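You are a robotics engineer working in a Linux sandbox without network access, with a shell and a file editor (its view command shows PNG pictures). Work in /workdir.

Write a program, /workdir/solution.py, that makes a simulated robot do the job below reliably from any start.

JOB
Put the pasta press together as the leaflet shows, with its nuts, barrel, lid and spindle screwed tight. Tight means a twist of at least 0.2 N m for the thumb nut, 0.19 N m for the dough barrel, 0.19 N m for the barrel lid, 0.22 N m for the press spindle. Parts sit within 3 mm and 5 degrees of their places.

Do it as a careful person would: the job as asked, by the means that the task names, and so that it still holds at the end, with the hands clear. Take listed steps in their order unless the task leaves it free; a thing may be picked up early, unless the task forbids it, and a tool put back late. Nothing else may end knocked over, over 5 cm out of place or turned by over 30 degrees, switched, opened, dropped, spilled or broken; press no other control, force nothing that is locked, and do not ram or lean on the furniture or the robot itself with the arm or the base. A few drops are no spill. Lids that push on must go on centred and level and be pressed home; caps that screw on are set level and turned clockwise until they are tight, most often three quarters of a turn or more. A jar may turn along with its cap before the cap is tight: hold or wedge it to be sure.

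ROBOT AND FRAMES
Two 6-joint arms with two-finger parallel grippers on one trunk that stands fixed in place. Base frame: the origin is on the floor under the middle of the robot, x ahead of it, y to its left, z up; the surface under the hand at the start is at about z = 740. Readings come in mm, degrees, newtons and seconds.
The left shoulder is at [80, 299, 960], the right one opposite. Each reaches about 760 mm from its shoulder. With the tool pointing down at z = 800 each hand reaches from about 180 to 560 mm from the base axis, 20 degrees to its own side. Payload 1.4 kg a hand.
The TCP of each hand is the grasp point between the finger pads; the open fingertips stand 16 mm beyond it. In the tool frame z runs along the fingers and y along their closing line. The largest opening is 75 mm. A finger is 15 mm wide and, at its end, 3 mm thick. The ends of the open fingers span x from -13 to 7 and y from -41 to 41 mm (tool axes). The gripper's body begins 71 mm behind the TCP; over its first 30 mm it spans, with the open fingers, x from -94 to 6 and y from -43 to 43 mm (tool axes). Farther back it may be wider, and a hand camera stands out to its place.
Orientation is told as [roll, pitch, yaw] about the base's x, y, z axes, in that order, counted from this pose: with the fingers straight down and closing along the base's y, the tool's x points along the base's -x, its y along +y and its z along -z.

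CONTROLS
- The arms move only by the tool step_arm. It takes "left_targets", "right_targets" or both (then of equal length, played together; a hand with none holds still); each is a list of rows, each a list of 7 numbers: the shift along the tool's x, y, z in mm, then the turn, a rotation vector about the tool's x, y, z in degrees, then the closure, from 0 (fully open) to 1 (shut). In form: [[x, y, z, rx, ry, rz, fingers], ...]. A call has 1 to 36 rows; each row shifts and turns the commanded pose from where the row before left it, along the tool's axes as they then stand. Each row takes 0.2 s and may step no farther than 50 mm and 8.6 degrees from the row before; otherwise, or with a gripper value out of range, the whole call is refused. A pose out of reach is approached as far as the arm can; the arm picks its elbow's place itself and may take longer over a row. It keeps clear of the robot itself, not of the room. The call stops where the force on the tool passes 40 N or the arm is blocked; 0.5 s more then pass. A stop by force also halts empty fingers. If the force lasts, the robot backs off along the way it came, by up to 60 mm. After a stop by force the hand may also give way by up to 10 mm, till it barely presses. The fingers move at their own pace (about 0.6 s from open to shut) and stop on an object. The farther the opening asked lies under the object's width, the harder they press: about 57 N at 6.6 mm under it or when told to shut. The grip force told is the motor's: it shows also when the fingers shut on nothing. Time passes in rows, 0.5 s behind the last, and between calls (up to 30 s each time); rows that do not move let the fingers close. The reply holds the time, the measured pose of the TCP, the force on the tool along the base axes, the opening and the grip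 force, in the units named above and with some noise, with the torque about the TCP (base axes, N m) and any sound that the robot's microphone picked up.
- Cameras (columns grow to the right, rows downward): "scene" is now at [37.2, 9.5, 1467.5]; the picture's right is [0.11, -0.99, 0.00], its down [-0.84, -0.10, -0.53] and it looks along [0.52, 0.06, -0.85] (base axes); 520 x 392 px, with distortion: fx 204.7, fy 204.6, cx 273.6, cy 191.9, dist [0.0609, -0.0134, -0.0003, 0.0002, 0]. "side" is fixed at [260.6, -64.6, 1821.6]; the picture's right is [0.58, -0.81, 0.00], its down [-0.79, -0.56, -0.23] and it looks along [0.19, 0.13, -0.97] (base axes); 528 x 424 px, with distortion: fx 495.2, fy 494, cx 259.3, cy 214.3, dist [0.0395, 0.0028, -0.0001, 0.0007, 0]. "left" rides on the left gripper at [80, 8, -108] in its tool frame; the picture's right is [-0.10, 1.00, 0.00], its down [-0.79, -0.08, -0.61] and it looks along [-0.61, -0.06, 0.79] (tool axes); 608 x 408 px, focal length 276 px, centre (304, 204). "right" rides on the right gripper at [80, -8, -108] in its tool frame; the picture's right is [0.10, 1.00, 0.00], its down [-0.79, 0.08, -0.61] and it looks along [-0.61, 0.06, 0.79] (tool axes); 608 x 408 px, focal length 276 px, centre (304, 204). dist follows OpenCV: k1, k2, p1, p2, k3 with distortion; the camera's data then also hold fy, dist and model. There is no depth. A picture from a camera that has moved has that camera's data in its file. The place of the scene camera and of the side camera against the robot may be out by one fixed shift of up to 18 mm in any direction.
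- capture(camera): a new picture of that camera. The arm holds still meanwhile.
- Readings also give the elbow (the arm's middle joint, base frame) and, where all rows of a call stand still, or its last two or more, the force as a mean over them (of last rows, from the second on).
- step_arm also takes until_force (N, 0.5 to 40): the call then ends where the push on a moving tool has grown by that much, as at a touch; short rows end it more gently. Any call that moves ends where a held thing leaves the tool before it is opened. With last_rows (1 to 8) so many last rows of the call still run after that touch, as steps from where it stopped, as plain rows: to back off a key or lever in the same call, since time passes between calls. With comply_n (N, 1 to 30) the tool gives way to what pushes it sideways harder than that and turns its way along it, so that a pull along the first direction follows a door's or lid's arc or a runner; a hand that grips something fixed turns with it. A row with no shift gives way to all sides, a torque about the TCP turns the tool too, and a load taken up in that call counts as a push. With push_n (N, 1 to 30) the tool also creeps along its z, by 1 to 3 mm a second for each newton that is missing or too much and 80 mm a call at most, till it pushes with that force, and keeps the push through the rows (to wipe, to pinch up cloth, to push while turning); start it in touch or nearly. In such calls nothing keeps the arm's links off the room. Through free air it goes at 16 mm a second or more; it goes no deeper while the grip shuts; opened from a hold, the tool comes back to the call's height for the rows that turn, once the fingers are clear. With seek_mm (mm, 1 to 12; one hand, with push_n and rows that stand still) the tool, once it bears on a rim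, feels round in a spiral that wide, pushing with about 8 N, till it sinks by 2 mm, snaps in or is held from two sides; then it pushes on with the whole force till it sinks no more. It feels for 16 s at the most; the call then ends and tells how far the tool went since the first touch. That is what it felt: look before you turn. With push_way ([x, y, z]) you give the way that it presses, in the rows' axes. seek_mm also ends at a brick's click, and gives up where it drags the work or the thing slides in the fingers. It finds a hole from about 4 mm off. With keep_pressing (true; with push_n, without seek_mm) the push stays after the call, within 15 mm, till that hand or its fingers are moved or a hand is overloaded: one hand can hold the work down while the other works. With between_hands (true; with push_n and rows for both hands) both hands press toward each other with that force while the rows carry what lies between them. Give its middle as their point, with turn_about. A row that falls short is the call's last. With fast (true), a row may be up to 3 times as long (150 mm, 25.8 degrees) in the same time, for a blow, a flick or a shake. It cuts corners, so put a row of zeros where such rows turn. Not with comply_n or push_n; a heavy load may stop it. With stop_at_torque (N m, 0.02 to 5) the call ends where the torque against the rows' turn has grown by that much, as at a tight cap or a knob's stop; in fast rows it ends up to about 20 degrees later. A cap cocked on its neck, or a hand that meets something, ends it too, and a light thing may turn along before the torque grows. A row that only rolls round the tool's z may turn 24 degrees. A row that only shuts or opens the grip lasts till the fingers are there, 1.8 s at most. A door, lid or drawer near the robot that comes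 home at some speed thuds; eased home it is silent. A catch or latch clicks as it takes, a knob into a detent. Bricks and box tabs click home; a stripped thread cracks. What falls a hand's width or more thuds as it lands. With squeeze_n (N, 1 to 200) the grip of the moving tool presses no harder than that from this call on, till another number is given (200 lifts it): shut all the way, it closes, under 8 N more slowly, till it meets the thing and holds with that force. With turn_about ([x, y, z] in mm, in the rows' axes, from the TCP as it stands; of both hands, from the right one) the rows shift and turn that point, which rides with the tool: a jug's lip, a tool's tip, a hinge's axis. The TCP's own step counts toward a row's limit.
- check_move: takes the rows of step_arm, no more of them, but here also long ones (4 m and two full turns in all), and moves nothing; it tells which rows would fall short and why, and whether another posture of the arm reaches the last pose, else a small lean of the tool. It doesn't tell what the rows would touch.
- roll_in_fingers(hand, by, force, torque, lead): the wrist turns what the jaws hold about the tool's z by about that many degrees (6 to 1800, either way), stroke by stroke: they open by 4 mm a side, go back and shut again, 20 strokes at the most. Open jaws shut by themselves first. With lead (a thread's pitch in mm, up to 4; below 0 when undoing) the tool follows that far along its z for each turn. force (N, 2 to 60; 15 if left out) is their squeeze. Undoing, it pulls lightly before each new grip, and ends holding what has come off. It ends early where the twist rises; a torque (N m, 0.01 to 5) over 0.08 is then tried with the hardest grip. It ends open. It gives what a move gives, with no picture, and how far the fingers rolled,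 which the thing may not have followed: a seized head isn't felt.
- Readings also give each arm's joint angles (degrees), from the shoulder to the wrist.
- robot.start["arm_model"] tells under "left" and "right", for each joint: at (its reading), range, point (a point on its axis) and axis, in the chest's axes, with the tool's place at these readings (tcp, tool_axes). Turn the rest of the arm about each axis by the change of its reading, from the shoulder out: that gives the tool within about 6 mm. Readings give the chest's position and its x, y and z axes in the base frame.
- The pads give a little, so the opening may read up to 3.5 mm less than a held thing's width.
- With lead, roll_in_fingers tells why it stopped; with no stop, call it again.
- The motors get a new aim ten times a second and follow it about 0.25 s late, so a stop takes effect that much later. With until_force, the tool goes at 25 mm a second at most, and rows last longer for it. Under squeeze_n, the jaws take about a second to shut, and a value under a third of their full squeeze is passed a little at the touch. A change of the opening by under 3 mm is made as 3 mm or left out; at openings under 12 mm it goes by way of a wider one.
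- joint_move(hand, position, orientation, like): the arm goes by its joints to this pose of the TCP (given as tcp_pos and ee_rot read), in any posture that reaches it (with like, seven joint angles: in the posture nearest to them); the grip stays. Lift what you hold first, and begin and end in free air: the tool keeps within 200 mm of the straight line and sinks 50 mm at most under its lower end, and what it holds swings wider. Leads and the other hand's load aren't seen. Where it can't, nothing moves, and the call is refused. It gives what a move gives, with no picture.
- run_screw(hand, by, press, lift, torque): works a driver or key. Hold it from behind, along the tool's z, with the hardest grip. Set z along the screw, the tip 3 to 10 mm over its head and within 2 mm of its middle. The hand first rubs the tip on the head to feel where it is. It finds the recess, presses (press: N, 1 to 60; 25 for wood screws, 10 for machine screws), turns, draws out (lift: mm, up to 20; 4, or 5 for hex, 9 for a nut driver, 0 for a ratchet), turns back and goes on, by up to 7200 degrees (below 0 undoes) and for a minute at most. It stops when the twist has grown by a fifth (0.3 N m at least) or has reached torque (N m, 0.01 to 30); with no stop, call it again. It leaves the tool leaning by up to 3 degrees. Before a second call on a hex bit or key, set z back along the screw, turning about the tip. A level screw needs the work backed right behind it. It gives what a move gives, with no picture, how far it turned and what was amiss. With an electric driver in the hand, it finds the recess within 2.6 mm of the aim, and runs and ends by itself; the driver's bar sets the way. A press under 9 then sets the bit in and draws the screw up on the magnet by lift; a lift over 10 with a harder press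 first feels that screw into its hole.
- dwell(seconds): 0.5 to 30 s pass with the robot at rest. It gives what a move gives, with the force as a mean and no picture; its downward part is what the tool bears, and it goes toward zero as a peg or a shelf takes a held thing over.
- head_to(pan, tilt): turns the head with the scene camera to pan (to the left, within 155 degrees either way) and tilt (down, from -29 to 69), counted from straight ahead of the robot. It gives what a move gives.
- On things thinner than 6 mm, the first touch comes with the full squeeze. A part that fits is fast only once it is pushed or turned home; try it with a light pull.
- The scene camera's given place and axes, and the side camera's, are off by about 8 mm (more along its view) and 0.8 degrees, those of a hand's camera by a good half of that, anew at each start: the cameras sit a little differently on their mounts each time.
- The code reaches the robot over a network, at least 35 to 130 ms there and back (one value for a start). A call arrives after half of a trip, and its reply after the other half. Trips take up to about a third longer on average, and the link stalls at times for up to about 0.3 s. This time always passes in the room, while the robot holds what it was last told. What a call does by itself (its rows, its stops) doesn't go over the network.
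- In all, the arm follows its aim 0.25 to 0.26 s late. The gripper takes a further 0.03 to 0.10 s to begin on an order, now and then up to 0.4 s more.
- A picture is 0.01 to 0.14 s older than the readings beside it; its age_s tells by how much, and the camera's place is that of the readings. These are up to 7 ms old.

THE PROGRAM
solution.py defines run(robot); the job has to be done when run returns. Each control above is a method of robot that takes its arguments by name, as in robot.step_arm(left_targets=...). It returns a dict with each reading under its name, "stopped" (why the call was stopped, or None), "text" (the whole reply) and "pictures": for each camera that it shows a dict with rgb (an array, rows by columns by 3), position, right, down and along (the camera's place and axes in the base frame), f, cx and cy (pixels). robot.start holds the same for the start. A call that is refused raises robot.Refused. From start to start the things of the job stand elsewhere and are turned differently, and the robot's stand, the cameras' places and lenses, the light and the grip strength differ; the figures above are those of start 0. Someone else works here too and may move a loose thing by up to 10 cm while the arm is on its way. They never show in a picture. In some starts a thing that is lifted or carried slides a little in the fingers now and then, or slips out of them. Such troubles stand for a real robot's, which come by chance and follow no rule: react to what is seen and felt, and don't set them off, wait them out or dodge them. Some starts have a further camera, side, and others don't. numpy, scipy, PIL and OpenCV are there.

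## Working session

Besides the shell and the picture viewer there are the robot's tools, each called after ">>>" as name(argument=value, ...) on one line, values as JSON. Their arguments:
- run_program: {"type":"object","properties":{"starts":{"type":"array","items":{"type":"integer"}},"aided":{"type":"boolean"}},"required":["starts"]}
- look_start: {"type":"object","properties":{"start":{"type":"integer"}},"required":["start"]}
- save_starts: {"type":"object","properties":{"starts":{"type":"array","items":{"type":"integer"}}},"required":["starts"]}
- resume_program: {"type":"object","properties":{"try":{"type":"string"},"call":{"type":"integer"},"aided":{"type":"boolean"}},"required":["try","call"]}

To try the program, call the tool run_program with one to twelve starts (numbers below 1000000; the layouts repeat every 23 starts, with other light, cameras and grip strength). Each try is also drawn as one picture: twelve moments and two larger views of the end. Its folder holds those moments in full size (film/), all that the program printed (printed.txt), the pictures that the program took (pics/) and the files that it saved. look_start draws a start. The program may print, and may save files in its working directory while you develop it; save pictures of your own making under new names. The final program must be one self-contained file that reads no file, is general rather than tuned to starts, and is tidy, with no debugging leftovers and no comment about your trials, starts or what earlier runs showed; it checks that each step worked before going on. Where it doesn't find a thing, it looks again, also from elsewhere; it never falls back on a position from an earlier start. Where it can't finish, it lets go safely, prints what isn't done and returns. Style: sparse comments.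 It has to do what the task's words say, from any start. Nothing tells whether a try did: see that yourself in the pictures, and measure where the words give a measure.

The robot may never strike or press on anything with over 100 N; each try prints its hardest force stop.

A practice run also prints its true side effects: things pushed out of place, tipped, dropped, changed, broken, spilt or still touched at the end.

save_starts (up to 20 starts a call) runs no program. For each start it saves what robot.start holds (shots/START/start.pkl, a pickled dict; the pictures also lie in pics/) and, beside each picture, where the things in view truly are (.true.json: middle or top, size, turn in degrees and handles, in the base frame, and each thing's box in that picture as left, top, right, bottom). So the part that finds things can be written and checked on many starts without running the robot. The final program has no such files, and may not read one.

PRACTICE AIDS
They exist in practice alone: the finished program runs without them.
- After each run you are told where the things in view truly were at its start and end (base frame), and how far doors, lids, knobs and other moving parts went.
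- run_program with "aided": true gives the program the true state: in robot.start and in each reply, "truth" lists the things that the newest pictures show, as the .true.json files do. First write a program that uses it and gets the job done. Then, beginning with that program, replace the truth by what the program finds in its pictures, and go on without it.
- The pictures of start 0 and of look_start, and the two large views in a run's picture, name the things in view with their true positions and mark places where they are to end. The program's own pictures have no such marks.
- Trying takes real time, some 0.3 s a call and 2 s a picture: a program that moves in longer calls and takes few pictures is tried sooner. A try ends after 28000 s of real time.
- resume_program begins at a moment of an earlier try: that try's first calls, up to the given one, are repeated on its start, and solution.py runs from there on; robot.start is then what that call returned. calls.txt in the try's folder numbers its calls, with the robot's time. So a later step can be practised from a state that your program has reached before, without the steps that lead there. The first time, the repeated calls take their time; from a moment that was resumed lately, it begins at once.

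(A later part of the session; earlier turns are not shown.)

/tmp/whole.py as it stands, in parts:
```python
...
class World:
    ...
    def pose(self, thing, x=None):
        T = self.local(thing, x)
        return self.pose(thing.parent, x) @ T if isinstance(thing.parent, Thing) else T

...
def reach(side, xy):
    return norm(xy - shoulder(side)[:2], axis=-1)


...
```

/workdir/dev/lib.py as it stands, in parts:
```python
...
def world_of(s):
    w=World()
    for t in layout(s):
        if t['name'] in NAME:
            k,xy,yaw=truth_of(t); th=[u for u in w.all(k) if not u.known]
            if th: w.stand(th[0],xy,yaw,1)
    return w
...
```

```bash
cd /workdir/dev; cat src/c_vision.py src/d_finding.py
```

```text
# ---------------------------------------------------------------- pictures

MAP_CORNER, MAP_SIZE, CELL = np.array([110.0, -690.0]), (375, 640), 2.0
SCATTER = np.random.default_rng(0).normal(size=(1200, 6))


def ramp(value, low, high):
    return np.clip((value - low) / (high - low), 0, 1)


class Picture:
    """A hand camera's picture with the readings of its arm."""

    def __init__(self, shot, side, q, lag, gap):
        self.side, self.q, self.lag, self.gap = side, q, lag, gap
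        self.f, self.centre = shot["f"], np.array([shot["cx"], shot["cy"]]) - .5
        self.image = cv2.GaussianBlur(np.float32(shot["rgb"][:300]), (0, 0), .7)  # below lies the gripper
        dx, dy = (cv2.Sobel(self.image, -1, i, 1 - i, scale=1 / 8) for i in (1, 0))
        self.slopes = np.dstack([(dx * dx).sum(2), (dx * dy).sum(2), (dy * dy).sum(2)])
        self.camera = self.on_tool = self.clear = self.maps = None

    def prepare(self, camera, on_tool):
        self.camera, self.on_tool = camera, on_tool
        fingers = np.zeros(self.image.shape[:2], np.uint8)
        for s in (1, -1):
            corners = self.pixels(apply(inv(on_tool), (FINGER + [0, self.gap / 2, 0]) * [1, s, 1]))
            for part in (corners[:9], corners[6:]):
                cv2.fillConvexPoly(fingers, cv2.convexHull(np.round(part).astype(np.int32)), 1)
        self.clear = 1 - cv2.dilate(fingers, np.ones((7, 7), np.uint8))
        self.clear[-3:] = self.clear[:3] = self.clear[:, :3] = self.clear[:, -3:] = 0

    def colour(self, name):
        """How much each pixel is of that colour, from 0 to 255, judged against the table's."""
        if self.maps is None:
            log = np.log(self.image + 8)
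            tones = np.dstack([log[..., 0] - log[..., 1], log[..., 2] - log[..., 1], log[..., 1]])
            wooden = (tones[..., 0] - tones[..., 1] > .22) & (tones[..., 1] < -.1) & (self.clear > 0)
            a, b, light = cv2.split(tones - np.median(tones[wooden] if wooden.any() else tones[0], 0))
            grey = ramp(b - a, .2, .4)
            maps = dict(red=ramp(a, .15, .35), steel=grey * ramp(light, -1.3, -.9), white=grey * ramp(light, -.2, .05),
                        brass=ramp(-b - 1.4 * a, .12, .25), dark=ramp(-light, .2, .55),
                        spotted=ramp(cv2.morphologyEx(light, cv2.MORPH_BLACKHAT, np.ones((15, 15))), .2, .5),
                        wood=ramp(-np.hypot(a, b), -.2, -.1) * ramp(light, -.6, -.35))
            maps["spotted"] = cv2.dilate(maps["spotted"], np.ones((3, 3)))
            self.maps = {key: np.uint8(255 * value) for key, value in maps.items()}
        return self.maps[name]

    def from_above(self, image, z):
        """The picture laid on the level plane at height z, in the cells of the table's map."""
        back = inv(self.camera) @ shift(*MAP_CORNER, z) @ np.diag([CELL, CELL, 1, 1])
        K = np.array([[self.f, 0, self.centre[0]], [0, self.f, self.centre[1]], [0, 0, 1]])
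        flat = cv2.warpPerspective(image, K @ back[:3, [1, 0, 3]], MAP_SIZE[::-1],
                                   flags=cv2.INTER_LINEAR | cv2.WARP_INVERSE_MAP)
        depth = back[2, 0] * np.arange(MAP_SIZE[0])[:, None] + back[2, 1] * np.arange(MAP_SIZE[1]) + back[2, 3]
        return np.float32(flat) * ((depth > 30) & (depth < 600))

    def pixels(self, X):
        return X[..., :2] / np.maximum(X[..., 2:], 1) * self.f + self.centre

    def on_plane(self, pixel, z):
        ray = self.camera[:3, :3] @ np.r_[(pixel - self.centre) / self.f, 1]
        return self.camera[:3, 3] + ray * (z - self.camera[2, 3]) / min(ray[2], -1e-3)

    @staticmethod
    def sample(image, u):
        if not u.size:
            return np.zeros(u.shape[:-1] + image.shape[2:], image.dtype)
        grid = np.clip(u, -999, 9999).astype(np.float32).reshape(-1, u.shape[-2], 2)
        return cv2.remap(image, grid, None, cv2.INTER_LINEAR).reshape(u.shape[:-1] + image.shape[2:])

    def visible(self, X, blockers):
        shown = (X[:, 2] > 30) & (self.sample(self.clear, self.pixels(X)) > 0)
        for shape, A in blockers:
            back = inv(A)
            shown &= ~hidden(apply(back, X), back[:3, 3], shape.tubes)
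        return shown

    def edges(self, shape, A, blockers=None):
        """The visible outline of a shape at A: camera points, pixels and pixel normals."""
        points, ways = outline(shape, inv(A)[:3, 3], 3 * norm(A[:3, 3]) / self.f)
        X, ways = apply(A, points), ways @ A[:3, :3].T
        if blockers is not None:
            shown = self.visible(X, blockers)
            X, ways = X[shown], ways[shown]
        u = self.pixels(X)
        t = self.pixels(X + .1 * ways) - u
        return X, u, np.c_[-t[:, 1], t[:, 0]] / (norm(t, axis=1, keepdims=True) + 1e-9)

    def support(self, u, n):
        """How well the picture's edges follow each point of an outline, up to 1; u may be a stack of outlines."""
        s = self.sample(self.slopes, u)
        across = s[..., 0] * n[:, 0] ** 2 + 2 * s[..., 1] * n[:, 0] * n[:, 1] + s[..., 2] * n[:, 1] ** 2
        total = s[..., 0] + s[..., 2]
        return (2 * across - total) / (total + 1e-3) * np.sqrt(total) / (np.sqrt(total) + 8)

    def best_shift(self, u, n, spread):
        """The shift of an outline, within the covariance spread, that fits best, and its support."""
        reach = int(min(3 * np.sqrt(spread.diagonal().max()), 45)) + 1
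        grid = np.mgrid[-reach:reach + 1, -reach:reach + 1].reshape(2, -1).T
        far = (grid @ np.linalg.inv(spread) * grid).sum(1)
        grid, far = grid[far <= 10], far[far <= 10]
        thin = slice(None, None, 1 + len(u) * len(grid) // 300000)
        scores = self.support(u[thin] + grid[:, None], n[thin]).mean(1)
        best = np.argmax(scores - .008 * far)
        return grid[best], scores[best]

    def best_twist(self, u, n, rates, spread):
        """The change of pose, within the covariance spread, that lays an outline best on the picture's edges."""
        thin = slice(None, None, 1 + len(u) // 100)
        u, n, rates = u[thin], n[thin], rates[thin]
        profiles = self.support(u + np.arange(-14, 14.1, .5)[:, None, None] * n, n)
        profiles -= .5 * cv2.blur(profiles, (1, 9))
        values, axes = np.linalg.eigh(spread)
        root, draws = axes * np.sqrt(np.maximum(values, 0)), np.zeros((1, 6))
        for width in (1.3, .6, .3, .15):
            draws = draws[np.arange(len(SCATTER)) % len(draws)] + width * SCATTER
            index = np.clip(np.round(2 * draws @ (rates @ root).T + 28), 0, 56).astype(int)
            scores = profiles[index, np.arange(len(u))].mean(1) - .002 * (draws ** 2).sum(1)
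            draws = draws[np.argsort(-scores)[:int(30 * width)]]
        return root @ draws[0]

    def edge_offsets(self, u, n, width):
        """How far along its normal the nearest strong edge lies from each point, and how clear it is."""
        steps = np.arange(-np.ceil(2.2 * width) - 1.5, np.ceil(2.2 * width) + 1.6, .5)
        colours = self.sample(self.image, u[:, None] + steps[None, :, None] * n[:, None])
        slope = norm(colours[:, 2:] - colours[:, :-2], axis=2)
        peak = (slope[:, 1:-1] >= slope[:, :-2]) & (slope[:, 1:-1] >= slope[:, 2:])
        i, j = np.arange(len(u)), (np.sqrt(slope[:, 1:-1]) * peak * np.exp(-.5 * (steps[2:-2] / width) ** 2)).argmax(1)
        a, b, c = slope[i, j], slope[i, j + 1], slope[i, j + 2]
        offsets = steps[j + 2] + .25 * np.clip((a - c) / np.minimum(a - 2 * b + c, -1e-3), -1, 1)
        return offsets, np.clip((b - 3) / 12, 0, 1) * peak[i, j]


class Thing:
    def __init__(self, kind, index):
        self.kind, self.shape, self.slot = kind, SHAPES[kind], slice(index, index + 6)
        self.parent = None  # None on the table, a side while held, or the thing it is fixed to
        self.axes = np.eye(3)
        self.known = self.fitted = False
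        self.match, self.rod = None, 0


class World:
    """One Kalman filter over both arms' errors and the places of all things."""
    COUNTS = dict(base=1, dish=1, leg=3, plate=1, nut=3, die=1, barrel=1, piston=1, lid=1, spindle=1, holder=1)

    def __init__(self):
        size = len(ERROR_MEAN)
        self.slots = {1: np.arange(size), -1: np.arange(size, 2 * size)}
        kinds = [kind for kind, count in self.COUNTS.items() for _ in range(count)]
        self.things = [Thing(kind, 2 * size + 6 * i) for i, kind in enumerate(kinds)]
        self.x = np.r_[ERROR_MEAN, ERROR_MEAN, np.zeros(6 * len(kinds))]
        self.P = np.diag(np.r_[ERROR_SPREAD, ERROR_SPREAD, np.zeros(6 * len(kinds))] ** 2)
        self.seen_from = {1: np.zeros(6), -1: np.zeros(6)}
        self.strangers = []  # tubes round whatever else stands on the table

    def all(self, kind):
        return [t for t in self.things if t.kind == kind]

    def one(self, kind):
        return self.all(kind)[0]

    def errors(self, side, x=None):
        return (self.x if x is None else x)[self.slots[side]]

    def kept(self, side, q):
        """The share of the local rest that carries over from the last picture to the posture q."""
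        return .9 * np.exp(-norm(q - self.seen_from[side]) / 25)

    def tool(self, side, q, lag):
        return true_tool(side, q, lag, self.errors(side), self.kept(side, q) / .9)

    def local(self, thing, x=None):
        six = (self.x if x is None else x)[thing.slot]
        return frame(turn(six[3:]) @ thing.axes, six[:3])

    def pose(self, thing, x=None):
        T = self.local(thing, x)
        return self.pose(thing.parent, x) @ T if isinstance(thing.parent, Thing) else T

    def place(self, thing, T, spread, parent=None):
        thing.parent, thing.axes, thing.known = parent, T[:3, :3].copy(), True
        self.x[thing.slot] = np.r_[T[:3, 3], 0, 0, 0]
        self.P[thing.slot] = self.P[:, thing.slot] = 0
        self.loosen(thing, spread)

    def stand(self, thing, xy, yaw, spread, yaw_spread=5):
        self.place(thing, frame(rz(yaw), [xy[0], xy[1], TABLE]),
                   [spread, spread, .1, .03, .03, yaw_spread if thing.shape.period else 0])

    def loosen(self, thing, spread):
        self.P[thing.slot, thing.slot] += np.diag(np.square(spread))

    def doubt(self, share):
        """Takes back some certainty before the same pictures are used again."""
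        for slot in self.slots.values():
            self.P[slot, slot] += (share * ERROR_SPREAD) ** 2

    def cameras(self, pic, x):
        errors = self.errors(pic.side, x)
        on_tool = mount(pic.side, errors)
        return true_tool(pic.side, pic.q, pic.lag, errors) @ on_tool, on_tool

    def in_camera(self, thing, cameras, x):
        """A thing's frame as the camera has it; None stands for the fingers."""
        if thing is None:
            return inv(cameras[1])
        return inv(cameras[thing.parent in (1, -1)]) @ self.pose(thing, x)

    def twists(self, pic, things, x):
        """For each thing, how its place before the camera changes with the filter's state."""
        here = self.cameras(pic, x)
        moved = [(i, self.cameras(pic, x + .01 * (np.arange(len(x)) == i))) for i in self.slots[pic.side]]
        out = {}
        for thing in things:
            B, back = np.zeros((6, len(x))), inv(self.in_camera(thing, here, x))
            own = [t for t in (thing, getattr(thing, "parent", None)) if isinstance(t, Thing)]
            changes = [(i, self.in_camera(thing, c, x)) for i, c in moved]
            changes += [(i, self.in_camera(thing, here, x + .01 * (np.arange(len(x)) == i)))
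                        for t in own for i in range(t.slot.start, t.slot.stop)]
            for i, A in changes:
                D = A @ back
                B[:, i] = np.r_[D[:3, 3], (D[2, 1] - D[1, 2]) / 2, (D[0, 2] - D[2, 0]) / 2, (D[1, 0] - D[0, 1]) / 2] * 100
            out[thing] = B
        return out

    def scene(self, pic, x=None):
        """The frames of the known things before the camera."""
        cameras = (pic.camera, pic.on_tool) if x is None else self.cameras(pic, x)
        frames = {t: self.in_camera(t, cameras, x) for t in self.things if t.known and t.parent != -pic.side}
        return {t: A for t, A in frames.items() if A[2, 3] > 20}

    @staticmethod
    def blockers(frames, A, shape, but=None):
        def near(t, B):
            apart = norm(cross(A[:3, 3], B[:3, 3])) / max(norm(A[:3, 3]), norm(B[:3, 3]))
            return apart < shape.radius + shape.height + t.shape.radius + t.shape.height
        return [(t.shape, B) for t, B in frames.items() if t is not but and near(t, B)]

    def observe(self, pic):
        """Fits the known things to a picture. Each thing's match tells how well it fits, None if unseen."""
        rest = self.slots[pic.side][REST]
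        kept = self.kept(pic.side, pic.q)
        self.x[rest] *= kept
        self.P[rest] *= kept
        self.P[:, rest] *= kept
        self.P[rest, rest] += (1 - kept ** 2) * ERROR_SPREAD[REST] ** 2
        self.seen_from[pic.side] = pic.q
        pic.prepare(*self.cameras(pic, self.x))
        for thing in self.things:
            thing.match = None
        frames = self.scene(pic)
        shown = [t for t, A in frames.items()
                 if A[2, 3] < 650 and len(pic.edges(t.shape, A, self.blockers(frames, A, t.shape, t))[0]) >= 12]
        shown.sort(key=lambda t: -t.shape.radius / norm(frames[t][:3, 3]))
        if not any(t.parent == pic.side for t in self.things):
            shown.insert(0, None)
        while shown:
            x, P, matches = self.fit(pic, shown)
            for thing in filter(None, shown):
                thing.match = matches[thing]
            poor = [t for t in shown if matches[t] < .5]
            if not poor:
                self.x, self.P = x, P
                break
            shown.remove(min(poor, key=matches.get))
        pic.prepare(*self.cameras(pic, self.x))

    def outlines(self, pic, things, x):
        frames, cameras = self.scene(pic, x), self.cameras(pic, x)
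        for thing in things:
            A = self.in_camera(thing, cameras, x)
            if thing is None:
                X, u, n = pic.edges(finger_edges(pic.gap), A)
                yield thing, X[u[:, 1] < 290], u[u[:, 1] < 290], n[u[:, 1] < 290]
            else:
                yield thing, *pic.edges(thing.shape, A, self.blockers(frames, A, thing.shape, thing))

    def fit(self, pic, things):
        def rates(X, n):
            G = np.c_[n * pic.f / X[:, 2:], -(n * X[:, :2]).sum(1) * pic.f / X[:, 2] ** 2]
            return np.c_[G, np.cross(X, G)]

        x, P, twists = self.x.copy(), self.P.copy(), self.twists(pic, things, self.x)
        for thing, B in twists.items():
            _, X, u, n = next(self.outlines(pic, [thing], x))
            if len(X) < 8:
                continue
            J = rates(np.tile(X.mean(0), (2, 1)), np.eye(2)) @ B
            spread = J @ P @ J.T
            if spread.trace() > 18:
                step, support = pic.best_shift(u, n, spread)
                if support > .15:
                    gain = P @ J.T @ np.linalg.inv(spread + 4 * np.eye(2))
                    x, P = x + gain @ step, P - gain @ J @ P
                    _, X, u, n = next(self.outlines(pic, [thing], x))
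            G, spread = rates(X, n), B @ P @ B.T
            if len(X) >= 8 and (G @ spread * G).sum(1).mean() > .5:
                H = 15 * G.T @ G / len(G)
                gain = P @ B.T @ np.linalg.inv(np.eye(6) + H @ spread) @ H
                x, P = x + gain @ pic.best_twist(u, n, G, spread), P - gain @ B @ P
        matches = dict.fromkeys(things, 0.0)
        for width in (1.8, 1.3, 1):
            lines = [(t, rates(X, n) @ twists[t], *pic.edge_offsets(u, n, width))
                     for t, X, u, n in self.outlines(pic, things, x) if len(X) >= 8]
            if not lines:
                break
            J, e = np.vstack([line[1] for line in lines]), np.concatenate([line[2] for line in lines])
            # Neighbouring points share their errors, so a thing counts as a few points only.
            w = np.concatenate([line[3] * min(1, 25 / len(line[3])) for line in lines]) / (.45 * width) ** 2
            used = np.flatnonzero(abs(J).sum(0))
            J, before = J[:, used], (x - self.x)
            change = before
            for _ in range(3):
                W = w / (1 + ((e - J @ (change - before)[used]) / (.6 * width)) ** 2)
                H = J.T @ (J * W[:, None])
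                gain = self.P[:, used] @ np.linalg.inv(np.eye(len(used)) + H @ self.P[np.ix_(used, used)])
                change = gain @ (J.T @ (W * (e + J @ before[used])))
            x, P = self.x + change, self.P - gain @ H @ self.P[used]
            for thing, Jt, et, wt in lines:
                matches[thing] = np.mean(wt * (abs(et - Jt @ (change - before)) < 1))
        return x, (P + P.T) / 2, matches


# ---------------------------------------------------------------- finding things

def annulus(inner, outer):
    reach = int(outer / CELL) + 1
    r = CELL * np.hypot(*np.mgrid[-reach:reach + 1, -reach:reach + 1])
    kernel = np.float32(ramp(r - inner, -1, 1) * ramp(outer - r, -1, 1) if inner else ramp(outer - r, -1, 1))
    return kernel / kernel.sum()


def hints(pic, shape):
    """Places on the table where the picture has the colours of a shape."""
    def share(name, inner, outer, z):
        kernel = annulus(inner, outer)
        seen = cv2.filter2D(pic.from_above(pic.clear, TABLE + z), -1, kernel)
        return cv2.filter2D(pic.from_above(pic.colour(name) * pic.clear, TABLE + z), -1, kernel) / (255 * np.maximum(seen, .7))

    score = np.prod([share(*patch) for patch in shape.patches], 0)
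    name, _, outer, z = shape.patches[0]
    if name != "wood":
        score *= 1 - .9 * share(name, 1.2 * outer + 7, 1.2 * outer + 15, z)
    score = cv2.GaussianBlur(score, (0, 0), 1)
    cells = np.argwhere((score == cv2.dilate(score, np.ones((13, 13)))) & (score > .25))
    return sorted(((score[tuple(c)], MAP_CORNER + CELL * c) for c in cells), key=lambda hint: -hint[0])[:8]


def likeness(world, pic, shape, T, slack, frames):
    """How well a shape near the frame T explains a picture, with the shift that it asks for; None if unseen."""
    A = inv(pic.camera) @ T
    middle = apply(A, [[0, 0, shape.patches[0][3]]])
    if not 40 < middle[0, 2] < 600 or norm(pic.pixels(middle) - pic.centre) > 330:
        return None
    X, u, n = pic.edges(shape, A)
    blockers = world.blockers(frames, A, shape)
    shown = pic.visible(X, blockers)
    if shown.mean() < .65:
        return None
    step, support = pic.best_shift(u[shown], n[shown], np.eye(2) * (slack * pic.f / middle[0, 2]) ** 2)

    def share(name, inner, outer, z, blockers):
        spots = np.vstack([circle(inner + (outer - inner) * k, 12, 60 * k) for k in (.2, .5, .8)])
        X = apply(A, np.c_[spots, np.full(len(spots), z)])
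        X = X[pic.visible(X, blockers)]
        return pic.sample(pic.colour(name), pic.pixels(X) + step).mean() / 255 if len(X) >= 6 else .6

    colours = min(share(*patch, blockers) for patch in shape.patches)
    ground = share("wood", shape.radius + 5, shape.radius + 15, 0, blockers + [(shape, A)])
    top = apply(pic.camera, middle[0])
    step = (pic.on_plane(pic.pixels(middle)[0] + step, top[2]) - top)[:2]
    return max(support, 0) * (.25 + .75 * colours) * ramp(ground, 0, .6), step


def standing(xy, yaw=0):
    return frame(rz(yaw), [xy[0], xy[1], TABLE])


def verdict(world, scenes, shape, xy, yaw, slack):
    """The score of a place over all pictures, and the place made better."""
    fits = [fit for pic, frames in scenes if (fit := likeness(world, pic, shape, standing(xy, yaw), slack, frames))]
    if not fits:
        return 0, xy, yaw
    scores = np.array([fit[0] for fit in fits])
    score = (scores ** 2).sum() / (scores.sum() + .1) * min(1, .3 + np.mean(scores > .2))
    return score, xy + np.average([fit[1] for fit in fits], 0, scores ** 3 + 1e-9), yaw


def best_turn(world, pics, shape, xy, slack):
    scenes = [(pic, {}) for pic in sorted(pics, key=lambda pic: norm(pic.camera[:2, 3] - xy))[:10]]
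    yaws = np.arange(0, shape.period, 4)
    rough = max((verdict(world, scenes, shape, xy, yaw, slack) for yaw in yaws), key=lambda v: v[0])
    return max((verdict(world, scenes, shape, xy, rough[2] + d, slack) for d in range(-2, 3)), key=lambda v: v[0])[2]


def candidates(world, pics, kind, slack):
    """Likely places of one kind of part, as (score, xy, yaw)."""
    shape, scenes = SHAPES[kind], [(pic, world.scene(pic)) for pic in pics]
    taken = [(world.pose(t)[:2, 3], t.shape.core) for t in world.things if t.known and t.parent is None]
    tried, found = [], []
    for _, xy, pic in sorted(((*hint, pic) for pic in pics for hint in hints(pic, shape)), key=lambda h: -h[0]):
        if any(norm(xy - p) < r for p, r in taken) or sum(norm(xy - p) < 6 + slack for p in tried) > 1:
            continue
        tried.append(xy)
        yaws = np.arange(0, shape.period or 1, max(shape.period // 18, 1))
        score, xy, yaw = max((verdict(world, [(pic, {})], shape, xy, yaw, 2.5) for yaw in yaws), key=lambda v: v[0])
        if score > .15:
            found.append(verdict(world, scenes, shape, xy, yaw, slack))
    return found


def locate(world, pics, slack, least=.3):
    """Gives the things whose places are not known the best free candidates."""
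    kinds = {t.kind for t in world.things if not t.known}
    found = [(*c, kind) for kind in kinds for c in candidates(world, pics, kind, slack)]
    taken = []
    for score, xy, yaw, kind in sorted(found, key=lambda c: -c[0]):
        shape, missing = SHAPES[kind], [t for t in world.all(kind) if not t.known]
        if missing and score > least and all(norm(xy - p) > .8 * (r + shape.core) for p, r in taken):
            world.stand(missing[0], xy, best_turn(world, pics, shape, xy, 1.5) if shape.period else 0, slack + 1)
            taken.append((xy, shape.core))


def calibrate(world, pics):
    """Learns the arms' errors and the parts' places together, beginning with the base's red disc."""
    def go_through():
        for pic in sorted(pics, key=lambda pic: norm(pic.camera[:3, 3] - world.pose(base)[:3, 3])):
            world.observe(pic)

    base = world.one("base")
    for pic in pics:
        world.observe(pic)
    spots = [xy for pic in pics for score, xy in hints(pic, DISC)[:1] if score > .5]
    if not spots:
        return
    base.shape = DISC
    world.stand(base, np.median(spots, 0), 0, 25)
    for slack, least in ((5, .45), (2, .3), (1.5, .3)):
        go_through()
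        go_through()
        locate(world, pics, slack, least)
        world.doubt(.3)
        if slack == 2:
            base.shape, xy = SHAPES["base"], world.pose(base)[:2, 3]
            world.stand(base, xy, best_turn(world, pics, base.shape, xy, 1), 2, 2)
    go_through()
```

```bash
cd /workdir/dev; cat dry.py harness.py lib.py build.py sub.py; ls . exp ../runs | head -150
```

```text
"""Runs the job's logic on ideal arms, without pictures."""
from lib import *
import lib,traceback
G=lib.__dict__
G['TRUTH']=lambda k:''
class S: pass
def passing(arm,path,label):
    job=arm.rig; w=job.world
    but=[job.busy] if job.busy else []
    tubes=obstacles(w,but)
    qs=[arm.q]+list(path)
    for a,b in zip(qs,qs[1:]):
        n=int(abs(b-a).max()/4)+1; S.rows+=arm.row_count(a,b)
        for q in np.linspace(a,b,n+1)[1:]:
            balls=arm.balls(q,w.tool(arm.side,q,np.zeros(6)),arm.gap)
            c=min(clearance(balls,tubes),(balls[:,2]-balls[:,3]).min()-TABLE)
            if c<1: S.hits[label,job.busy and job.busy.kind]=min(round(c,1),S.hits.get((label,job.busy and job.busy.kind),9))
            if spare(q)<-1: S.hits['limit',label]=round(spare(q),1)
    arm.q=arm.aim=np.array(path[-1]); S.calls+=1
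def follow(self,path,opening=None,**o):
    if opening is not None: self.grip(opening)
    self.gap=self.gap if self.opening==0 else self.opening
    passing(self,path,sys._getframe(1).f_code.co_name+'<'+sys._getframe(2).f_code.co_name)
    if 'stop_at_torque' in o:
        S.strokes+=1
        if S.strokes%5==0: self.q=self.aim=path[len(path)//2]; self.moment=np.array([0,0,1.]); return True
    return False
def grip(self,opening):
    self.opening=opening; self.gap=opening or PARTS[self.rig.busy.kind].width-.5
def pulse(self,change): self.q=self.aim=self.q+change
Arm.follow,Arm.grip,Arm.pulse=follow,grip,pulse
Arm.sync=Arm.relax=lambda self:None
Arm.read=lambda self,r:None
def look(self,arm):
    S.pics+=1
    for t in self.world.things: t.match=1
Hands.look=look
def survey(self):
    w=self.world; src=world_of(S.layout)
    for t,u in zip(w.things,src.things):
        if u.known: w.place(t,src.pose(u),np.zeros(6))
    free=np.ones(MAP_SIZE,np.uint8); cells=map_cells()
    free[cells[...,0]<165]=0; free[cells[...,0]>760]=0
    for t in layout(S.layout):
        if t['name'] not in NAME:
            r=max(t['size'][:2])/2; free[norm(cells-t['centre'][:2],axis=2)<r]=0; w.strangers.append((*t['centre'][:2],0,r,TABLE,TABLE+50))
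    self.free=CELL*cv2.distanceTransform(np.pad(free,1),cv2.DIST_L2,5)[1:-1,1:-1]
    self.use(self.arms[1])
Hands.survey=survey
def haul(self,site):
    w=self.world; base=w.one('base'); cost,arm,grip,way=plan_haul(self.arms,site)
    if cost==np.inf: raise Setback('no rod')
    B=w.pose(base); foot=apply(inv(B),way[0]); self.come_to(arm,base,grip,foot,62); arm.grip(0)
    passing(arm,arm.line(arm.tool(),grip_frame('base',way[-1],grip),18),'haul')
    m=B[:2,3]; tail=way[0,:2]+(m-way[0,:2])*1.9
    for p in way[:,:2]: tail=p+(tail-p)*66*1.9/norm(tail-p)
    mid=p+(tail-p)/1.9; w.stand(base,mid,heading(p-mid)-heading(foot),0); arm.grip(30); self.withdraw(arm,65); G['TR'].append(('HAUL',cost))
Hands.haul=haul
class R: start=None; Refused=KeyError
for s in map(int,sys.argv[1:]):
    S.layout,S.hits,S.strokes,S.rows,S.calls,S.pics=s,{},0,0,0,0; TR.clear(); t0=time.time()
    job=Job(R())
    for arm in job.arms: arm.q=arm.aim=inverse(arm.side,station(arm.side,*PARK)); arm.gap=75; arm.moment=arm.force=np.zeros(3); arm.squeeze=0
    try: job.assemble(); job.retire()
    except Setback as e: print('GAVE UP',e)
    except Exception: traceback.print_exc()
    out=[]
    for t in TR:
        if t[0]=='SITE': out.append(f'site{t[1]}')
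        if t[0]=='HAUL': out.append(f'H{t[1]:.1f}')
        if t[0]=='ASIDE': out.append(f'[{t[1]}>{t[3][0]}{t[2]:.1f}]')
        if t[0]=='INSERT': out.append(f'{t[1][:3]}:{t[4][0]}{t[5] and t[5].tilt}/{t[3]:.1f}')
    print(s,' '.join(out),S.hits,f'{time.time()-t0:.0f}s',flush=True)


# ================================================================ development harness
import os, pickle, sys, time, traceback
cv2.setNumThreads(1)
np.set_printoptions(precision=2, suppress=True, linewidth=200, legacy="1.25")
_LOG = open("out.txt", "w", buffering=1)
os.makedirs("ov", exist_ok=True)
DEV = dict(n=0, t=0.0, truth=[], rig=None, robot=None)
NAME = {'pasta press base': 'base', 'pasta dish': 'dish', 'three-armed plate': 'plate', 'wooden leg': 'leg', 'pasta die': 'die',
        'dough piston': 'piston', 'dough barrel': 'barrel', 'barrel lid': 'lid', 'press spindle': 'spindle', 'thumb nut': 'nut',
        'spindle holder': 'holder'}


def TRACE(*a):
    a = [round(float(v), 2) if isinstance(v, (float, np.floating)) else v for v in a]
    print(f"{DEV['t']:.0f}s #{DEV['n']}", *a, file=_LOG)


_call = Rig.call


def _traced_call(self, control, **k):
    DEV["rig"] = self
    try:
        r = _call(self, control, **k)
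    except Exception as e:
        DEV["n"] += 1
        TRACE("REFUSED", control, e)
        raise
    DEV["n"] += 1
    DEV["t"] = r.get("time", DEV["t"])
    DEV["reply"] = r
    if r.get("truth"):
        DEV["truth"] = r["truth"]
    if r["stopped"]:
        TRACE("STOPPED", control, r["stopped"])
    for line in r["text"].splitlines():
        if "sound" in line or "microphone" in line or "hear" in line:
            TRACE("SOUND", line)
    if control not in ("step_arm", "capture", "joint_move", "dwell") or "seek_mm" in k:
        TRACE("TEXT", " | ".join(l for l in r["text"].splitlines() if not l.startswith(("left_", "right_", "chest", "head", "time")))[:500])
    return r


Rig.call = _traced_call
_send, SENDS = Arm.send, []


def _logged_send(self, aims, **options):
    before, aim = self.q, self.aim
    out = _send(self, aims, **options)
    SENDS.append((sys._getframe(1).f_code.co_name, self.side, DEV["n"], before, aim, np.array(aims), self.q, self.held and self.held.kind, self.force, self.moment))
    return out


Arm.send = _logged_send
_look = Arm.look
os.makedirs("st", exist_ok=True)


def _saved_look(self):
    pic = _look(self)
    if self.world.one("base").known:
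        d = _plain(self.rig, ("free",))
        d["world"]["P"] = np.float32(d["world"]["P"])
        pickle.dump(dict(d, pic=(pic.side, pic.q, pic.lag, pic.gap, pic.f), truth=DEV["truth"],
                         png=cv2.imencode(".png", DEV["reply"]["pictures"][self.name]["rgb"][:300])[1]), open(f"st/{DEV['n']:04d}.pkl", "wb"))
    return pic


Arm.look = _saved_look


def save_overlay(w, pic, name):
    im = cv2.resize(np.uint8(pic.image[:, :, ::-1]), None, fx=2, fy=2, interpolation=cv2.INTER_CUBIC)
    for t, X, u, n in w.outlines(pic, list(w.scene(pic)), w.x):
        for p in u:
            cv2.circle(im, tuple(int(v) for v in (p + .5) * 2), 1, (0, 255, 0) if (t.match or 0) >= .5 else (255, 0, 255), -1)
    cv2.putText(im, name, (5, 22), 0, .8, (0, 0, 255), 2)
    cv2.imwrite(f"ov/{name}.jpg", im)


def SHOW(job, pic):
    w = job.world
    save_overlay(w, pic, f"{DEV['n']:04d}")
    TRACE("look", " ".join(f"{t.kind}{'*' * (t.parent in (1, -1))}:{t.match:.2f}" for t in w.things if t.match is not None))


def TRUTH(kind):
    return " ".join(f"({t['centre'][0]:.0f},{t['centre'][1]:.0f} z{t['foot_top_z'][0] - 740:.0f}-{t['foot_top_z'][1] - 740:.0f} yaw{t['yaw']:.0f} tilt{t['tilt']})"
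                    for t in DEV["truth"] if NAME.get(t["name"]) == kind and (kind == "base" or t["foot_top_z"][0] > 741))


def _plain(job, skip=()):
    w = job.world
    index = {t: i for i, t in enumerate(w.things)}
    ref = lambda v: ("thing", index[v]) if isinstance(v, Thing) else ("arm", job.arms.index(v)) if isinstance(v, Arm) else v
    pack = lambda o, skip: {k: ref(v) for k, v in vars(o).items() if k not in skip}
    return dict(n=DEV["n"], t=DEV["t"], world=pack(w, ("things",)), things=[pack(t, ("shape",)) for t in w.things],
                arms=[pack(a, ("rig", "world")) for a in job.arms], job=pack(job, ("robot", "world", "arms", "pictures") + skip))


def CHECKPOINT(job, label):
    pickle.dump(_plain(job), open(f"ck_{DEV['n']:04d}.pkl", "wb"))
    TRACE("CHECKPOINT", label)


def RESTORE(job, path):
    d, w = pickle.load(open(path, "rb")), job.world
    un = lambda v: (w.things if v[0] == "thing" else job.arms)[v[1]] if isinstance(v, tuple) and len(v) == 2 and v[0] in ("thing", "arm") else v
    for o, state in [(w, d["world"]), (job, d["job"]), *zip(w.things, d["things"]), *zip(job.arms, d["arms"])]:
        vars(o).update({k: un(v) for k, v in state.items()})
    DEV["n"], DEV["t"] = d["n"], d["t"]
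    w.P = np.float64(w.P)


def guarded(body):
    def run(robot):
        DEV["robot"] = robot
        t0 = time.process_time()
        try:
            body(robot)
        except Exception:
            traceback.print_exc(file=_LOG)
            print("CRASH", traceback.format_exc()[-150:])
        pickle.dump(SENDS, open("sends.pkl", "wb"))
        TRACE("END cpu", round(time.process_time() - t0))
    return run
import glob,pickle,sys,time
_src=''.join(open(f).read() for f in sorted(glob.glob('/workdir/dev/src/[a-z]_*.py')))
open('/tmp/whole.py','w').write(_src)
exec(compile(_src,'/tmp/whole.py','exec'))
TR=[]
def TRACE(*a): TR.append(a)
np.set_printoptions(legacy="1.25")
np.set_printoptions(precision=2,suppress=True,linewidth=190)
NAME={'pasta press base':'base','pasta dish':'dish','three-armed plate':'plate','wooden leg':'leg','pasta die':'die','dough piston':'piston','dough barrel':'barrel','barrel lid':'lid','press spindle':'spindle','thumb nut':'nut','spindle holder':'holder'}
def read_pose(r,h): return frame(Rotation.from_euler('xyz',r[h+'_ee_rot'],degrees=True).as_matrix()@DOWN,r[h+'_tcp_pos'])
def truth_of(t):
    xy=np.array(t['centre'][:2],float)
    if 'plate' in t['name']: xy+=(rz(t['yaw'])@[0,-17.5,0])[:2]
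    return NAME.get(t['name']),xy,t['yaw']
def load_old(d):
    log=pickle.load(open(d+'/log.pkl','rb')); pics=[]; truth={}
    for n,k,r in log:
        if 'left_tcp_pos' in r: last=r
        for t in r.get('truth',[]): truth[t['name'],tuple(t['centre'][:2])]=t
        if n=='capture' and k['camera'] in SIDES:
            h=k['camera']; s=SIDES[h]; q=inverse(s,read_pose(last,h)); c=k['cmd'][h]
            pics.append(Picture(r['pictures'][h],s,q,q-inverse(s,frame(c[1],c[0])),last[h+'_finger_gap']))
    return pics,[truth_of(t) for t in truth.values() if t['name'] in NAME]
def overlay(w,pic,sc=2,fingers=True):
    im=cv2.resize(np.uint8(pic.image[:,:,::-1]),None,fx=sc,fy=sc,interpolation=cv2.INTER_CUBIC)
    for t,X,u,n in w.outlines(pic,[None]*fingers+list(w.scene(pic)),w.x):
        for p in u: cv2.circle(im,tuple(int(v) for v in (p+.5)*sc),1 if sc>1.4 else 0,(0,255,0) if t is None or (t.match or 0)>=.5 else (255,0,255),-1)
    return im
def grid(ims,cols,out='/tmp/a.png'):
    ims=ims+[ims[0]*0]*(-len(ims)%cols); cv2.imwrite(out,np.vstack([np.hstack(ims[i:i+cols]) for i in range(0,len(ims),cols)]))
import json
def layout(s):
    T={}
    for f in glob.glob(f'/workdir/shots/{s}/pics/*.true.json'):
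        d=json.load(open(f)); d=d if isinstance(d,list) else d.get('things',d)
        for t in d: T[t['name'],tuple(t['centre'][:2])]=t
    return list(T.values())
def world_of(s):
    w=World()
    for t in layout(s):
        if t['name'] in NAME:
            k,xy,yaw=truth_of(t); th=[u for u in w.all(k) if not u.known]
            if th: w.stand(th[0],xy,yaw,1)
    return w
class FakeRobot: pass
def restore(path):
    d=pickle.load(open(path,'rb')); job=Job.__new__(Job); job.world=w=World(); job.arms=[Arm(job,n) for n in SIDES]
    un=lambda v:(w.things if v[0]=="thing" else job.arms)[v[1]] if isinstance(v,tuple) and len(v)==2 and v[0] in("thing","arm") else v
    for o,state in [(w,d["world"]),(job,d["job"]),*zip(w.things,d["things"]),*zip(job.arms,d["arms"])]: vars(o).update({k:un(v) for k,v in state.items()})
    w.P=np.float64(w.P); return job,d
def replay(run,n):
    """the job as it stood before picture n was used, and that picture"""
    run=glob.glob(f'/workdir/runs/{run}*')[0]; job,d=restore(f'{run}/st/{n:04d}.pkl'); side,q,lag,gap,f=d['pic']
    pic=Picture(dict(rgb=cv2.imdecode(d['png'],1),f=f,cx=304,cy=204),side,q,lag,gap); job.truth=d['truth']
    return job,pic
def SHOW(*a): pass
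def CHECKPOINT(*a): pass
"""build.py final | dev [experiment.py] : writes /workdir/solution.py"""
import glob,sys,re
src=''.join(open(f).read() for f in sorted(glob.glob('/workdir/dev/src/[a-z]_*.py')))
if sys.argv[1]=='final':
    src=''.join(l for l in src.splitlines(True) if not re.match(r'\s*(TRACE|SHOW|CHECKPOINT)\(',l))
    assert not re.search('TRACE|SHOW|CHECKPOINT|TRUTH',src)
else:
    src+=open('/workdir/dev/harness.py').read()
    if len(sys.argv)>2: src+='\n\n'+open(sys.argv[2]).read()
    src+='\n\nrun = guarded(run)\n'
compile(src,'solution.py','exec')
open('/workdir/solution.py','w').write(src)
def sub(f,a,b):
    f=f if f.startswith('/') else '/workdir/dev/'+f
    s=open(f).read(); assert s.count(a)==1,(f,s.count(a),a); open(f,'w').write(s.replace(a,b))
.:
boxpose.py
build.py
cal1.py
dry.py
e.py
exp
fing.py
fing2.py
geo1.py
geo2.py
geo3.py
geo4.py
harness.py
k1.py
k2.py
kin0.py
lib.py
mont.py
refine.py
sends.py
sends2.py
src
src_bak1
sub.py
t1.py
t10.py
t11.py
t12.py
t13.py
t14.py
t15.py
t16.py
t17.py
t18.py
t19.py
t2.py
t20.py
t21.py
t22.py
t23.py
t3.py
t4.py
t5.py
t6.py
t7.py
t8.py
t9.py
vis0.py

../runs:
003_start1
004_start0
005_start0
005_start14
005_start5
006_start0
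006_start13
006_start2
007_start0
007_start5
008_start0
008_start1
008_start10
008_start11
008_start2
008_start3
008_start4
008_start5
008_start6
008_start7
008_start8
008_start9
009_start0
009_start4
010_start0
010_start21
010_start3
011_start0
011_start21
011_start3
012_start0
013_start5
014_start12
014_start5
015_start5
016_start5
017_start5
018_start5
019_start5
020_start5
021_start5
022_start5
023_start5
024_start5
025_start5
026_start5
027_start5
028_start5
029_start5
030_start5
031_start5

exp:
e2.py
e3.py
e4.py
e5.py
e6.py
x1.py
x2.py
x3.py
x4.py
x5.py
x6.py
x7.py
x8.py
x9.py
```

```bash
cd /workdir/dev; cat > t24.py <<'EOF'
from lib import *
for s in range(23):
    w=world_of(s)
    print(s,' '.join(f"{t.kind[:3]}({w.pose(t)[0,3]:.0f},{w.pose(t)[1,3]:.0f}|{min(reach(1,w.pose(t)[:2,3]),reach(-1,w.pose(t)[:2,3])):.0f})" for t in w.things if t.known))
EOF
python t24.py; python dry.py 4 8 10 11 2>&1 | cut -c1-400 | uniq
```

```text
0 bas(519,35|530) dis(489,215|437) leg(403,-51|424) leg(661,99|634) leg(477,-94|465) pla(604,-182|556) nut(321,-63|353) nut(273,-3|365) nut(414,-239|359) die(377,368|324) bar(324,207|280) pis(640,167|595) lid(516,426|473) spi(410,-117|395) hol(525,-315|465)
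1 bas(428,-169|391) dis(258,-55|315) leg(484,-345|426) leg(419,-489|406) leg(628,-467|592) pla(601,-313|542) nut(324,-301|264) nut(432,-360|377) nut(452,-411|407) die(504,79|496) bar(610,-57|601) pis(410,151|380) lid(644,109|614) spi(631,-543|621) hol(525,-465|493)
2 bas(528,-167|487) dis(308,30|367) leg(548,-369|493) leg(471,-338|413) leg(350,-333|292) pla(311,-200|270) nut(618,-321|558) nut(484,-408|438) nut(681,-299|621) die(386,243|331) bar(645,119|612) pis(419,159|386) lid(323,151|302) spi(613,-572|616) hol(525,-465|493)
3 bas(638,-174|592) dis(377,-145|353) leg(486,-146|453) leg(524,-600|553) leg(512,-291|452) pla(676,-382|621) nut(529,-351|472) nut(477,-203|428) nut(502,-479|477) die(511,127|483) bar(445,38|466) pis(534,-14|554) lid(598,85|579) spi(341,-405|300) hol(575,-515|558)
4 bas(503,20|524) dis(485,428|444) leg(610,-356|553) leg(367,28|410) leg(310,-7|385) pla(613,-169|568) nut(528,-156|490) nut(515,-404|467) nut(242,-180|218) die(271,56|323) bar(676,-6|683) pis(409,219|358) lid(592,250|534) spi(457,-156|422) hol(525,-315|465)
5 bas(520,-18|540) dis(522,347|464) leg(345,-135|329) leg(495,-211|444) leg(537,-143|502) pla(629,-217|575) nut(421,-464|397) nut(380,-206|334) nut(439,-169|401) die(408,126|389) bar(528,226|474) pis(658,56|646) lid(661,302|601) spi(388,-368|335) hol(525,-365|470)
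6 bas(578,-135|544) dis(445,87|440) leg(541,-326|482) leg(449,-58|458) leg(437,-472|414) pla(627,-337|568) nut(316,-170|287) nut(396,-132|376) nut(403,-321|344) die(499,226|445) bar(604,15|614) pis(669,122|634) lid(663,216|609) spi(484,-359|428)
7 bas(520,70|514) dis(353,65|376) leg(647,-34|644) leg(470,-342|412) leg(698,-205|645) pla(535,-143|500) nut(380,-108|373) nut(292,-280|233) nut(678,-276|618) die(350,269|292) bar(633,249|575) pis(444,203|396) lid(566,353|509) spi(271,-105|287)
8 bas(524,17|543) dis(563,195|514) leg(532,-178|488) leg(353,-47|387) leg(305,-102|315) pla(652,-167|606) nut(534,-115|509) nut(492,-284|432) nut(387,-322|328) die(709,197|657) bar(697,91|670) pis(411,196|366) lid(569,321|509) spi(793,-281|733) hol(575,-315|515)
9 bas(559,28|568) dis(455,199|408) leg(489,-173|447) leg(628,-260|569) leg(340,50|375) pla(634,-152|593) nut(444,-384|393) nut(411,45|434) nut(490,-95|476) die(272,91|298) bar(707,366|650) pis(579,219|525) lid(441,332|382) spi(462,-273|403) hol(525,-315|465)
10 bas(597,64|587) dis(311,190|274) leg(447,-228|394) leg(715,76|692) leg(462,89|454) pla(630,-158|587) nut(546,-391|494) nut(468,-69|469) nut(524,-176|480) die(523,190|476) bar(529,409|481) pis(473,268|414) lid(673,295|613) spi(721,-325|661) hol(575,-315|515)
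11 bas(618,3|632) dis(418,202|371) leg(734,-332|675) leg(420,-115|405) leg(387,-312|327) pla(512,-203|463) nut(299,-66|334) nut(380,-54|404) nut(489,-57|493) die(468,65|471) bar(666,184|617) pis(362,19|413) lid(611,339|552) spi(449,-384|398) hol(525,-365|470)
12 bas(407,25|443) dis(540,246|483) leg(442,-464|416) leg(661,90|637) leg(637,-78|618) pla(562,-199|512) nut(449,-223|397) nut(441,-289|381) nut(608,-354|551) die(476,363|421) bar(407,208|359) pis(581,52|577) lid(674,223|619) spi(415,-373|362) hol(525,-365|470)
13 bas(508,67|505) dis(555,233|500) leg(458,-371|404) leg(453,208|404) leg(344,-103|346) pla(534,-126|505) nut(643,-284|583) nut(333,21|390) nut(430,-103|419) die(393,433|359) bar(267,145|259) pis(360,292|300) lid(644,355|587) spi(409,-197|364)
14 bas(520,70|514) dis(347,97|352) leg(611,231|555) leg(516,-171|474) leg(427,-259|369) pla(616,-143|578) nut(262,-95|288) nut(322,-2|397) nut(515,-53|518) die(381,415|341) bar(664,46|655) pis(239,199|206) lid(471,426|430) spi(418,-81|420) hol(525,-265|466)
15 bas(570,-80|555) dis(461,258|403) leg(482,-216|430) leg(705,40|695) leg(438,-338|380) pla(663,-254|604) nut(540,72|531) nut(401,-107|392) nut(326,-49|366) die(418,98|411) bar(612,83|593) pis(428,-35|453) lid(712,176|664) spi(507,-286|447)
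16 bas(520,-130|490) dis(416,48|436) leg(438,-405|392) leg(369,-93|372) leg(649,-433|604) pla(630,-305|570) nut(361,-307|301) nut(374,-238|320) nut(435,-558|455) die(469,217|417) bar(616,146|577) pis(662,-64|647) lid(632,28|633) spi(450,-311|390) hol(525,-465|493)
17 bas(521,-38|530) dis(318,274|259) leg(469,-345|411) leg(475,-208|425) leg(318,-119|315) pla(602,-215|548) nut(441,98|431) nut(341,-208|296) nut(684,-401|632) die(467,165|429) bar(657,186|608) pis(368,26|412) lid(497,297|437) spi(628,-339|569)
18 bas(483,-43|495) dis(390,150|362) leg(634,-117|602) leg(517,-189|470) leg(331,-103|335) pla(619,-226|563) nut(534,97|516) nut(438,-238|383) nut(458,-428|418) die(327,266|269) bar(511,302|451) pis(665,72|647) lid(634,280|574) spi(429,-341|371) hol(525,-365|470)
19 bas(507,-34|520) dis(593,144|555) leg(389,-347|332) leg(552,-515|537) leg(649,42|643) pla(554,-275|494) nut(352,-187|313) nut(449,-356|393) nut(335,-443|310) die(349,-94|355) bar(487,212|436) pis(310,16|378) lid(433,327|374) spi(335,-369|284) hol(525,-415|479)
20 bas(503,-63|502) dis(501,119|477) leg(392,62|408) leg(453,-530|455) leg(626,-119|594) pla(630,-250|573) nut(322,-261|265) nut(393,-364|339) nut(591,-388|538) die(395,186|354) bar(330,-98|337) pis(646,65|631) lid(598,286|538) spi(480,-201|432) hol(525,-415|479)
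21 bas(678,-1|687) dis(363,-96|365) leg(502,-291|442) leg(541,94|523) leg(493,-410|447) pla(647,-220|593) nut(614,127|580) nut(524,-225|470) nut(709,-418|660) die(481,124|456) bar(405,214|356) pis(471,-29|492) lid(688,242|631) spi(515,-174|472) hol(575,-365|519)
22 bas(539,-76|529) dis(316,-33|370) leg(441,-238|386) leg(668,-134|630) leg(425,-287|365) pla(620,-275|560) nut(679,27|677) nut(373,-198|329) nut(292,-424|263) die(466,201|418) bar(605,74|590) pis(651,231|595) lid(433,80|433) spi(444,-363|389) hol(525,-415|479)
Setback: there is no way to move the barrel
GAVE UP too many setbacks
4 site[290.  20.] [die>r0.0] [leg>r0.0] [leg>l0.0] H2.3 H0.3 dis:l10/0.2 leg:l10/0.0 leg:r10/0.3 leg:r20/0.1 pla:r20/0.4 nut:r0/0.5 nut:r0/0.6 nut:r0/1.1 die:r0/2.4 [barrel>linf] [barrel>linf] [barrel>linf] [barrel>linf] [barrel>linf] [barrel>linf] [barrel>linf] {('dip<slide_home', 'leg'): 0.1} 8s
Setback: there is no way to move the barrel
GAVE UP too many setbacks
8 site[290.  20.] [leg>l0.0] H2.8 H1.6 H0.0 dis:l10/0.2 leg:l10/0.0 leg:l10/0.0 leg:r10/0.3 pla:r30/0.6 nut:r0/0.5 nut:r0/0.8 nut:r0/1.3 die:l40/5.3 [barrel>linf] [barrel>linf] [barrel>linf] [barrel>linf] [barrel>linf] [barrel>linf] [barrel>linf] {('dip<enter', 'die'): 0.2} 7s
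Setback: there is no way to move the leg
GAVE UP too many setbacks
10 site[290.  20.] [leg>l0.0] H2.7 H1.8 H0.3 dis:l10/0.3 leg:l10/0.0 leg:r10/0.3 [leg>linf] [leg>linf] [leg>linf] [leg>linf] [leg>linf] [leg>linf] [leg>linf] {} 5s
Setback: there is no way to move the leg
GAVE UP too many setbacks
11 site[290.  20.] [nut>r0.0] [piston>l0.0] [nut>r0.0] [die>l0.0] [nut>r0.0] H3.5 H1.8 H0.3 dis:l10/0.2 leg:l20/0.1 leg:r10/0.3 [leg>linf] [leg>linf] [leg>linf] [leg>linf] [leg>linf] [leg>linf] [leg>linf] {} 7s
```

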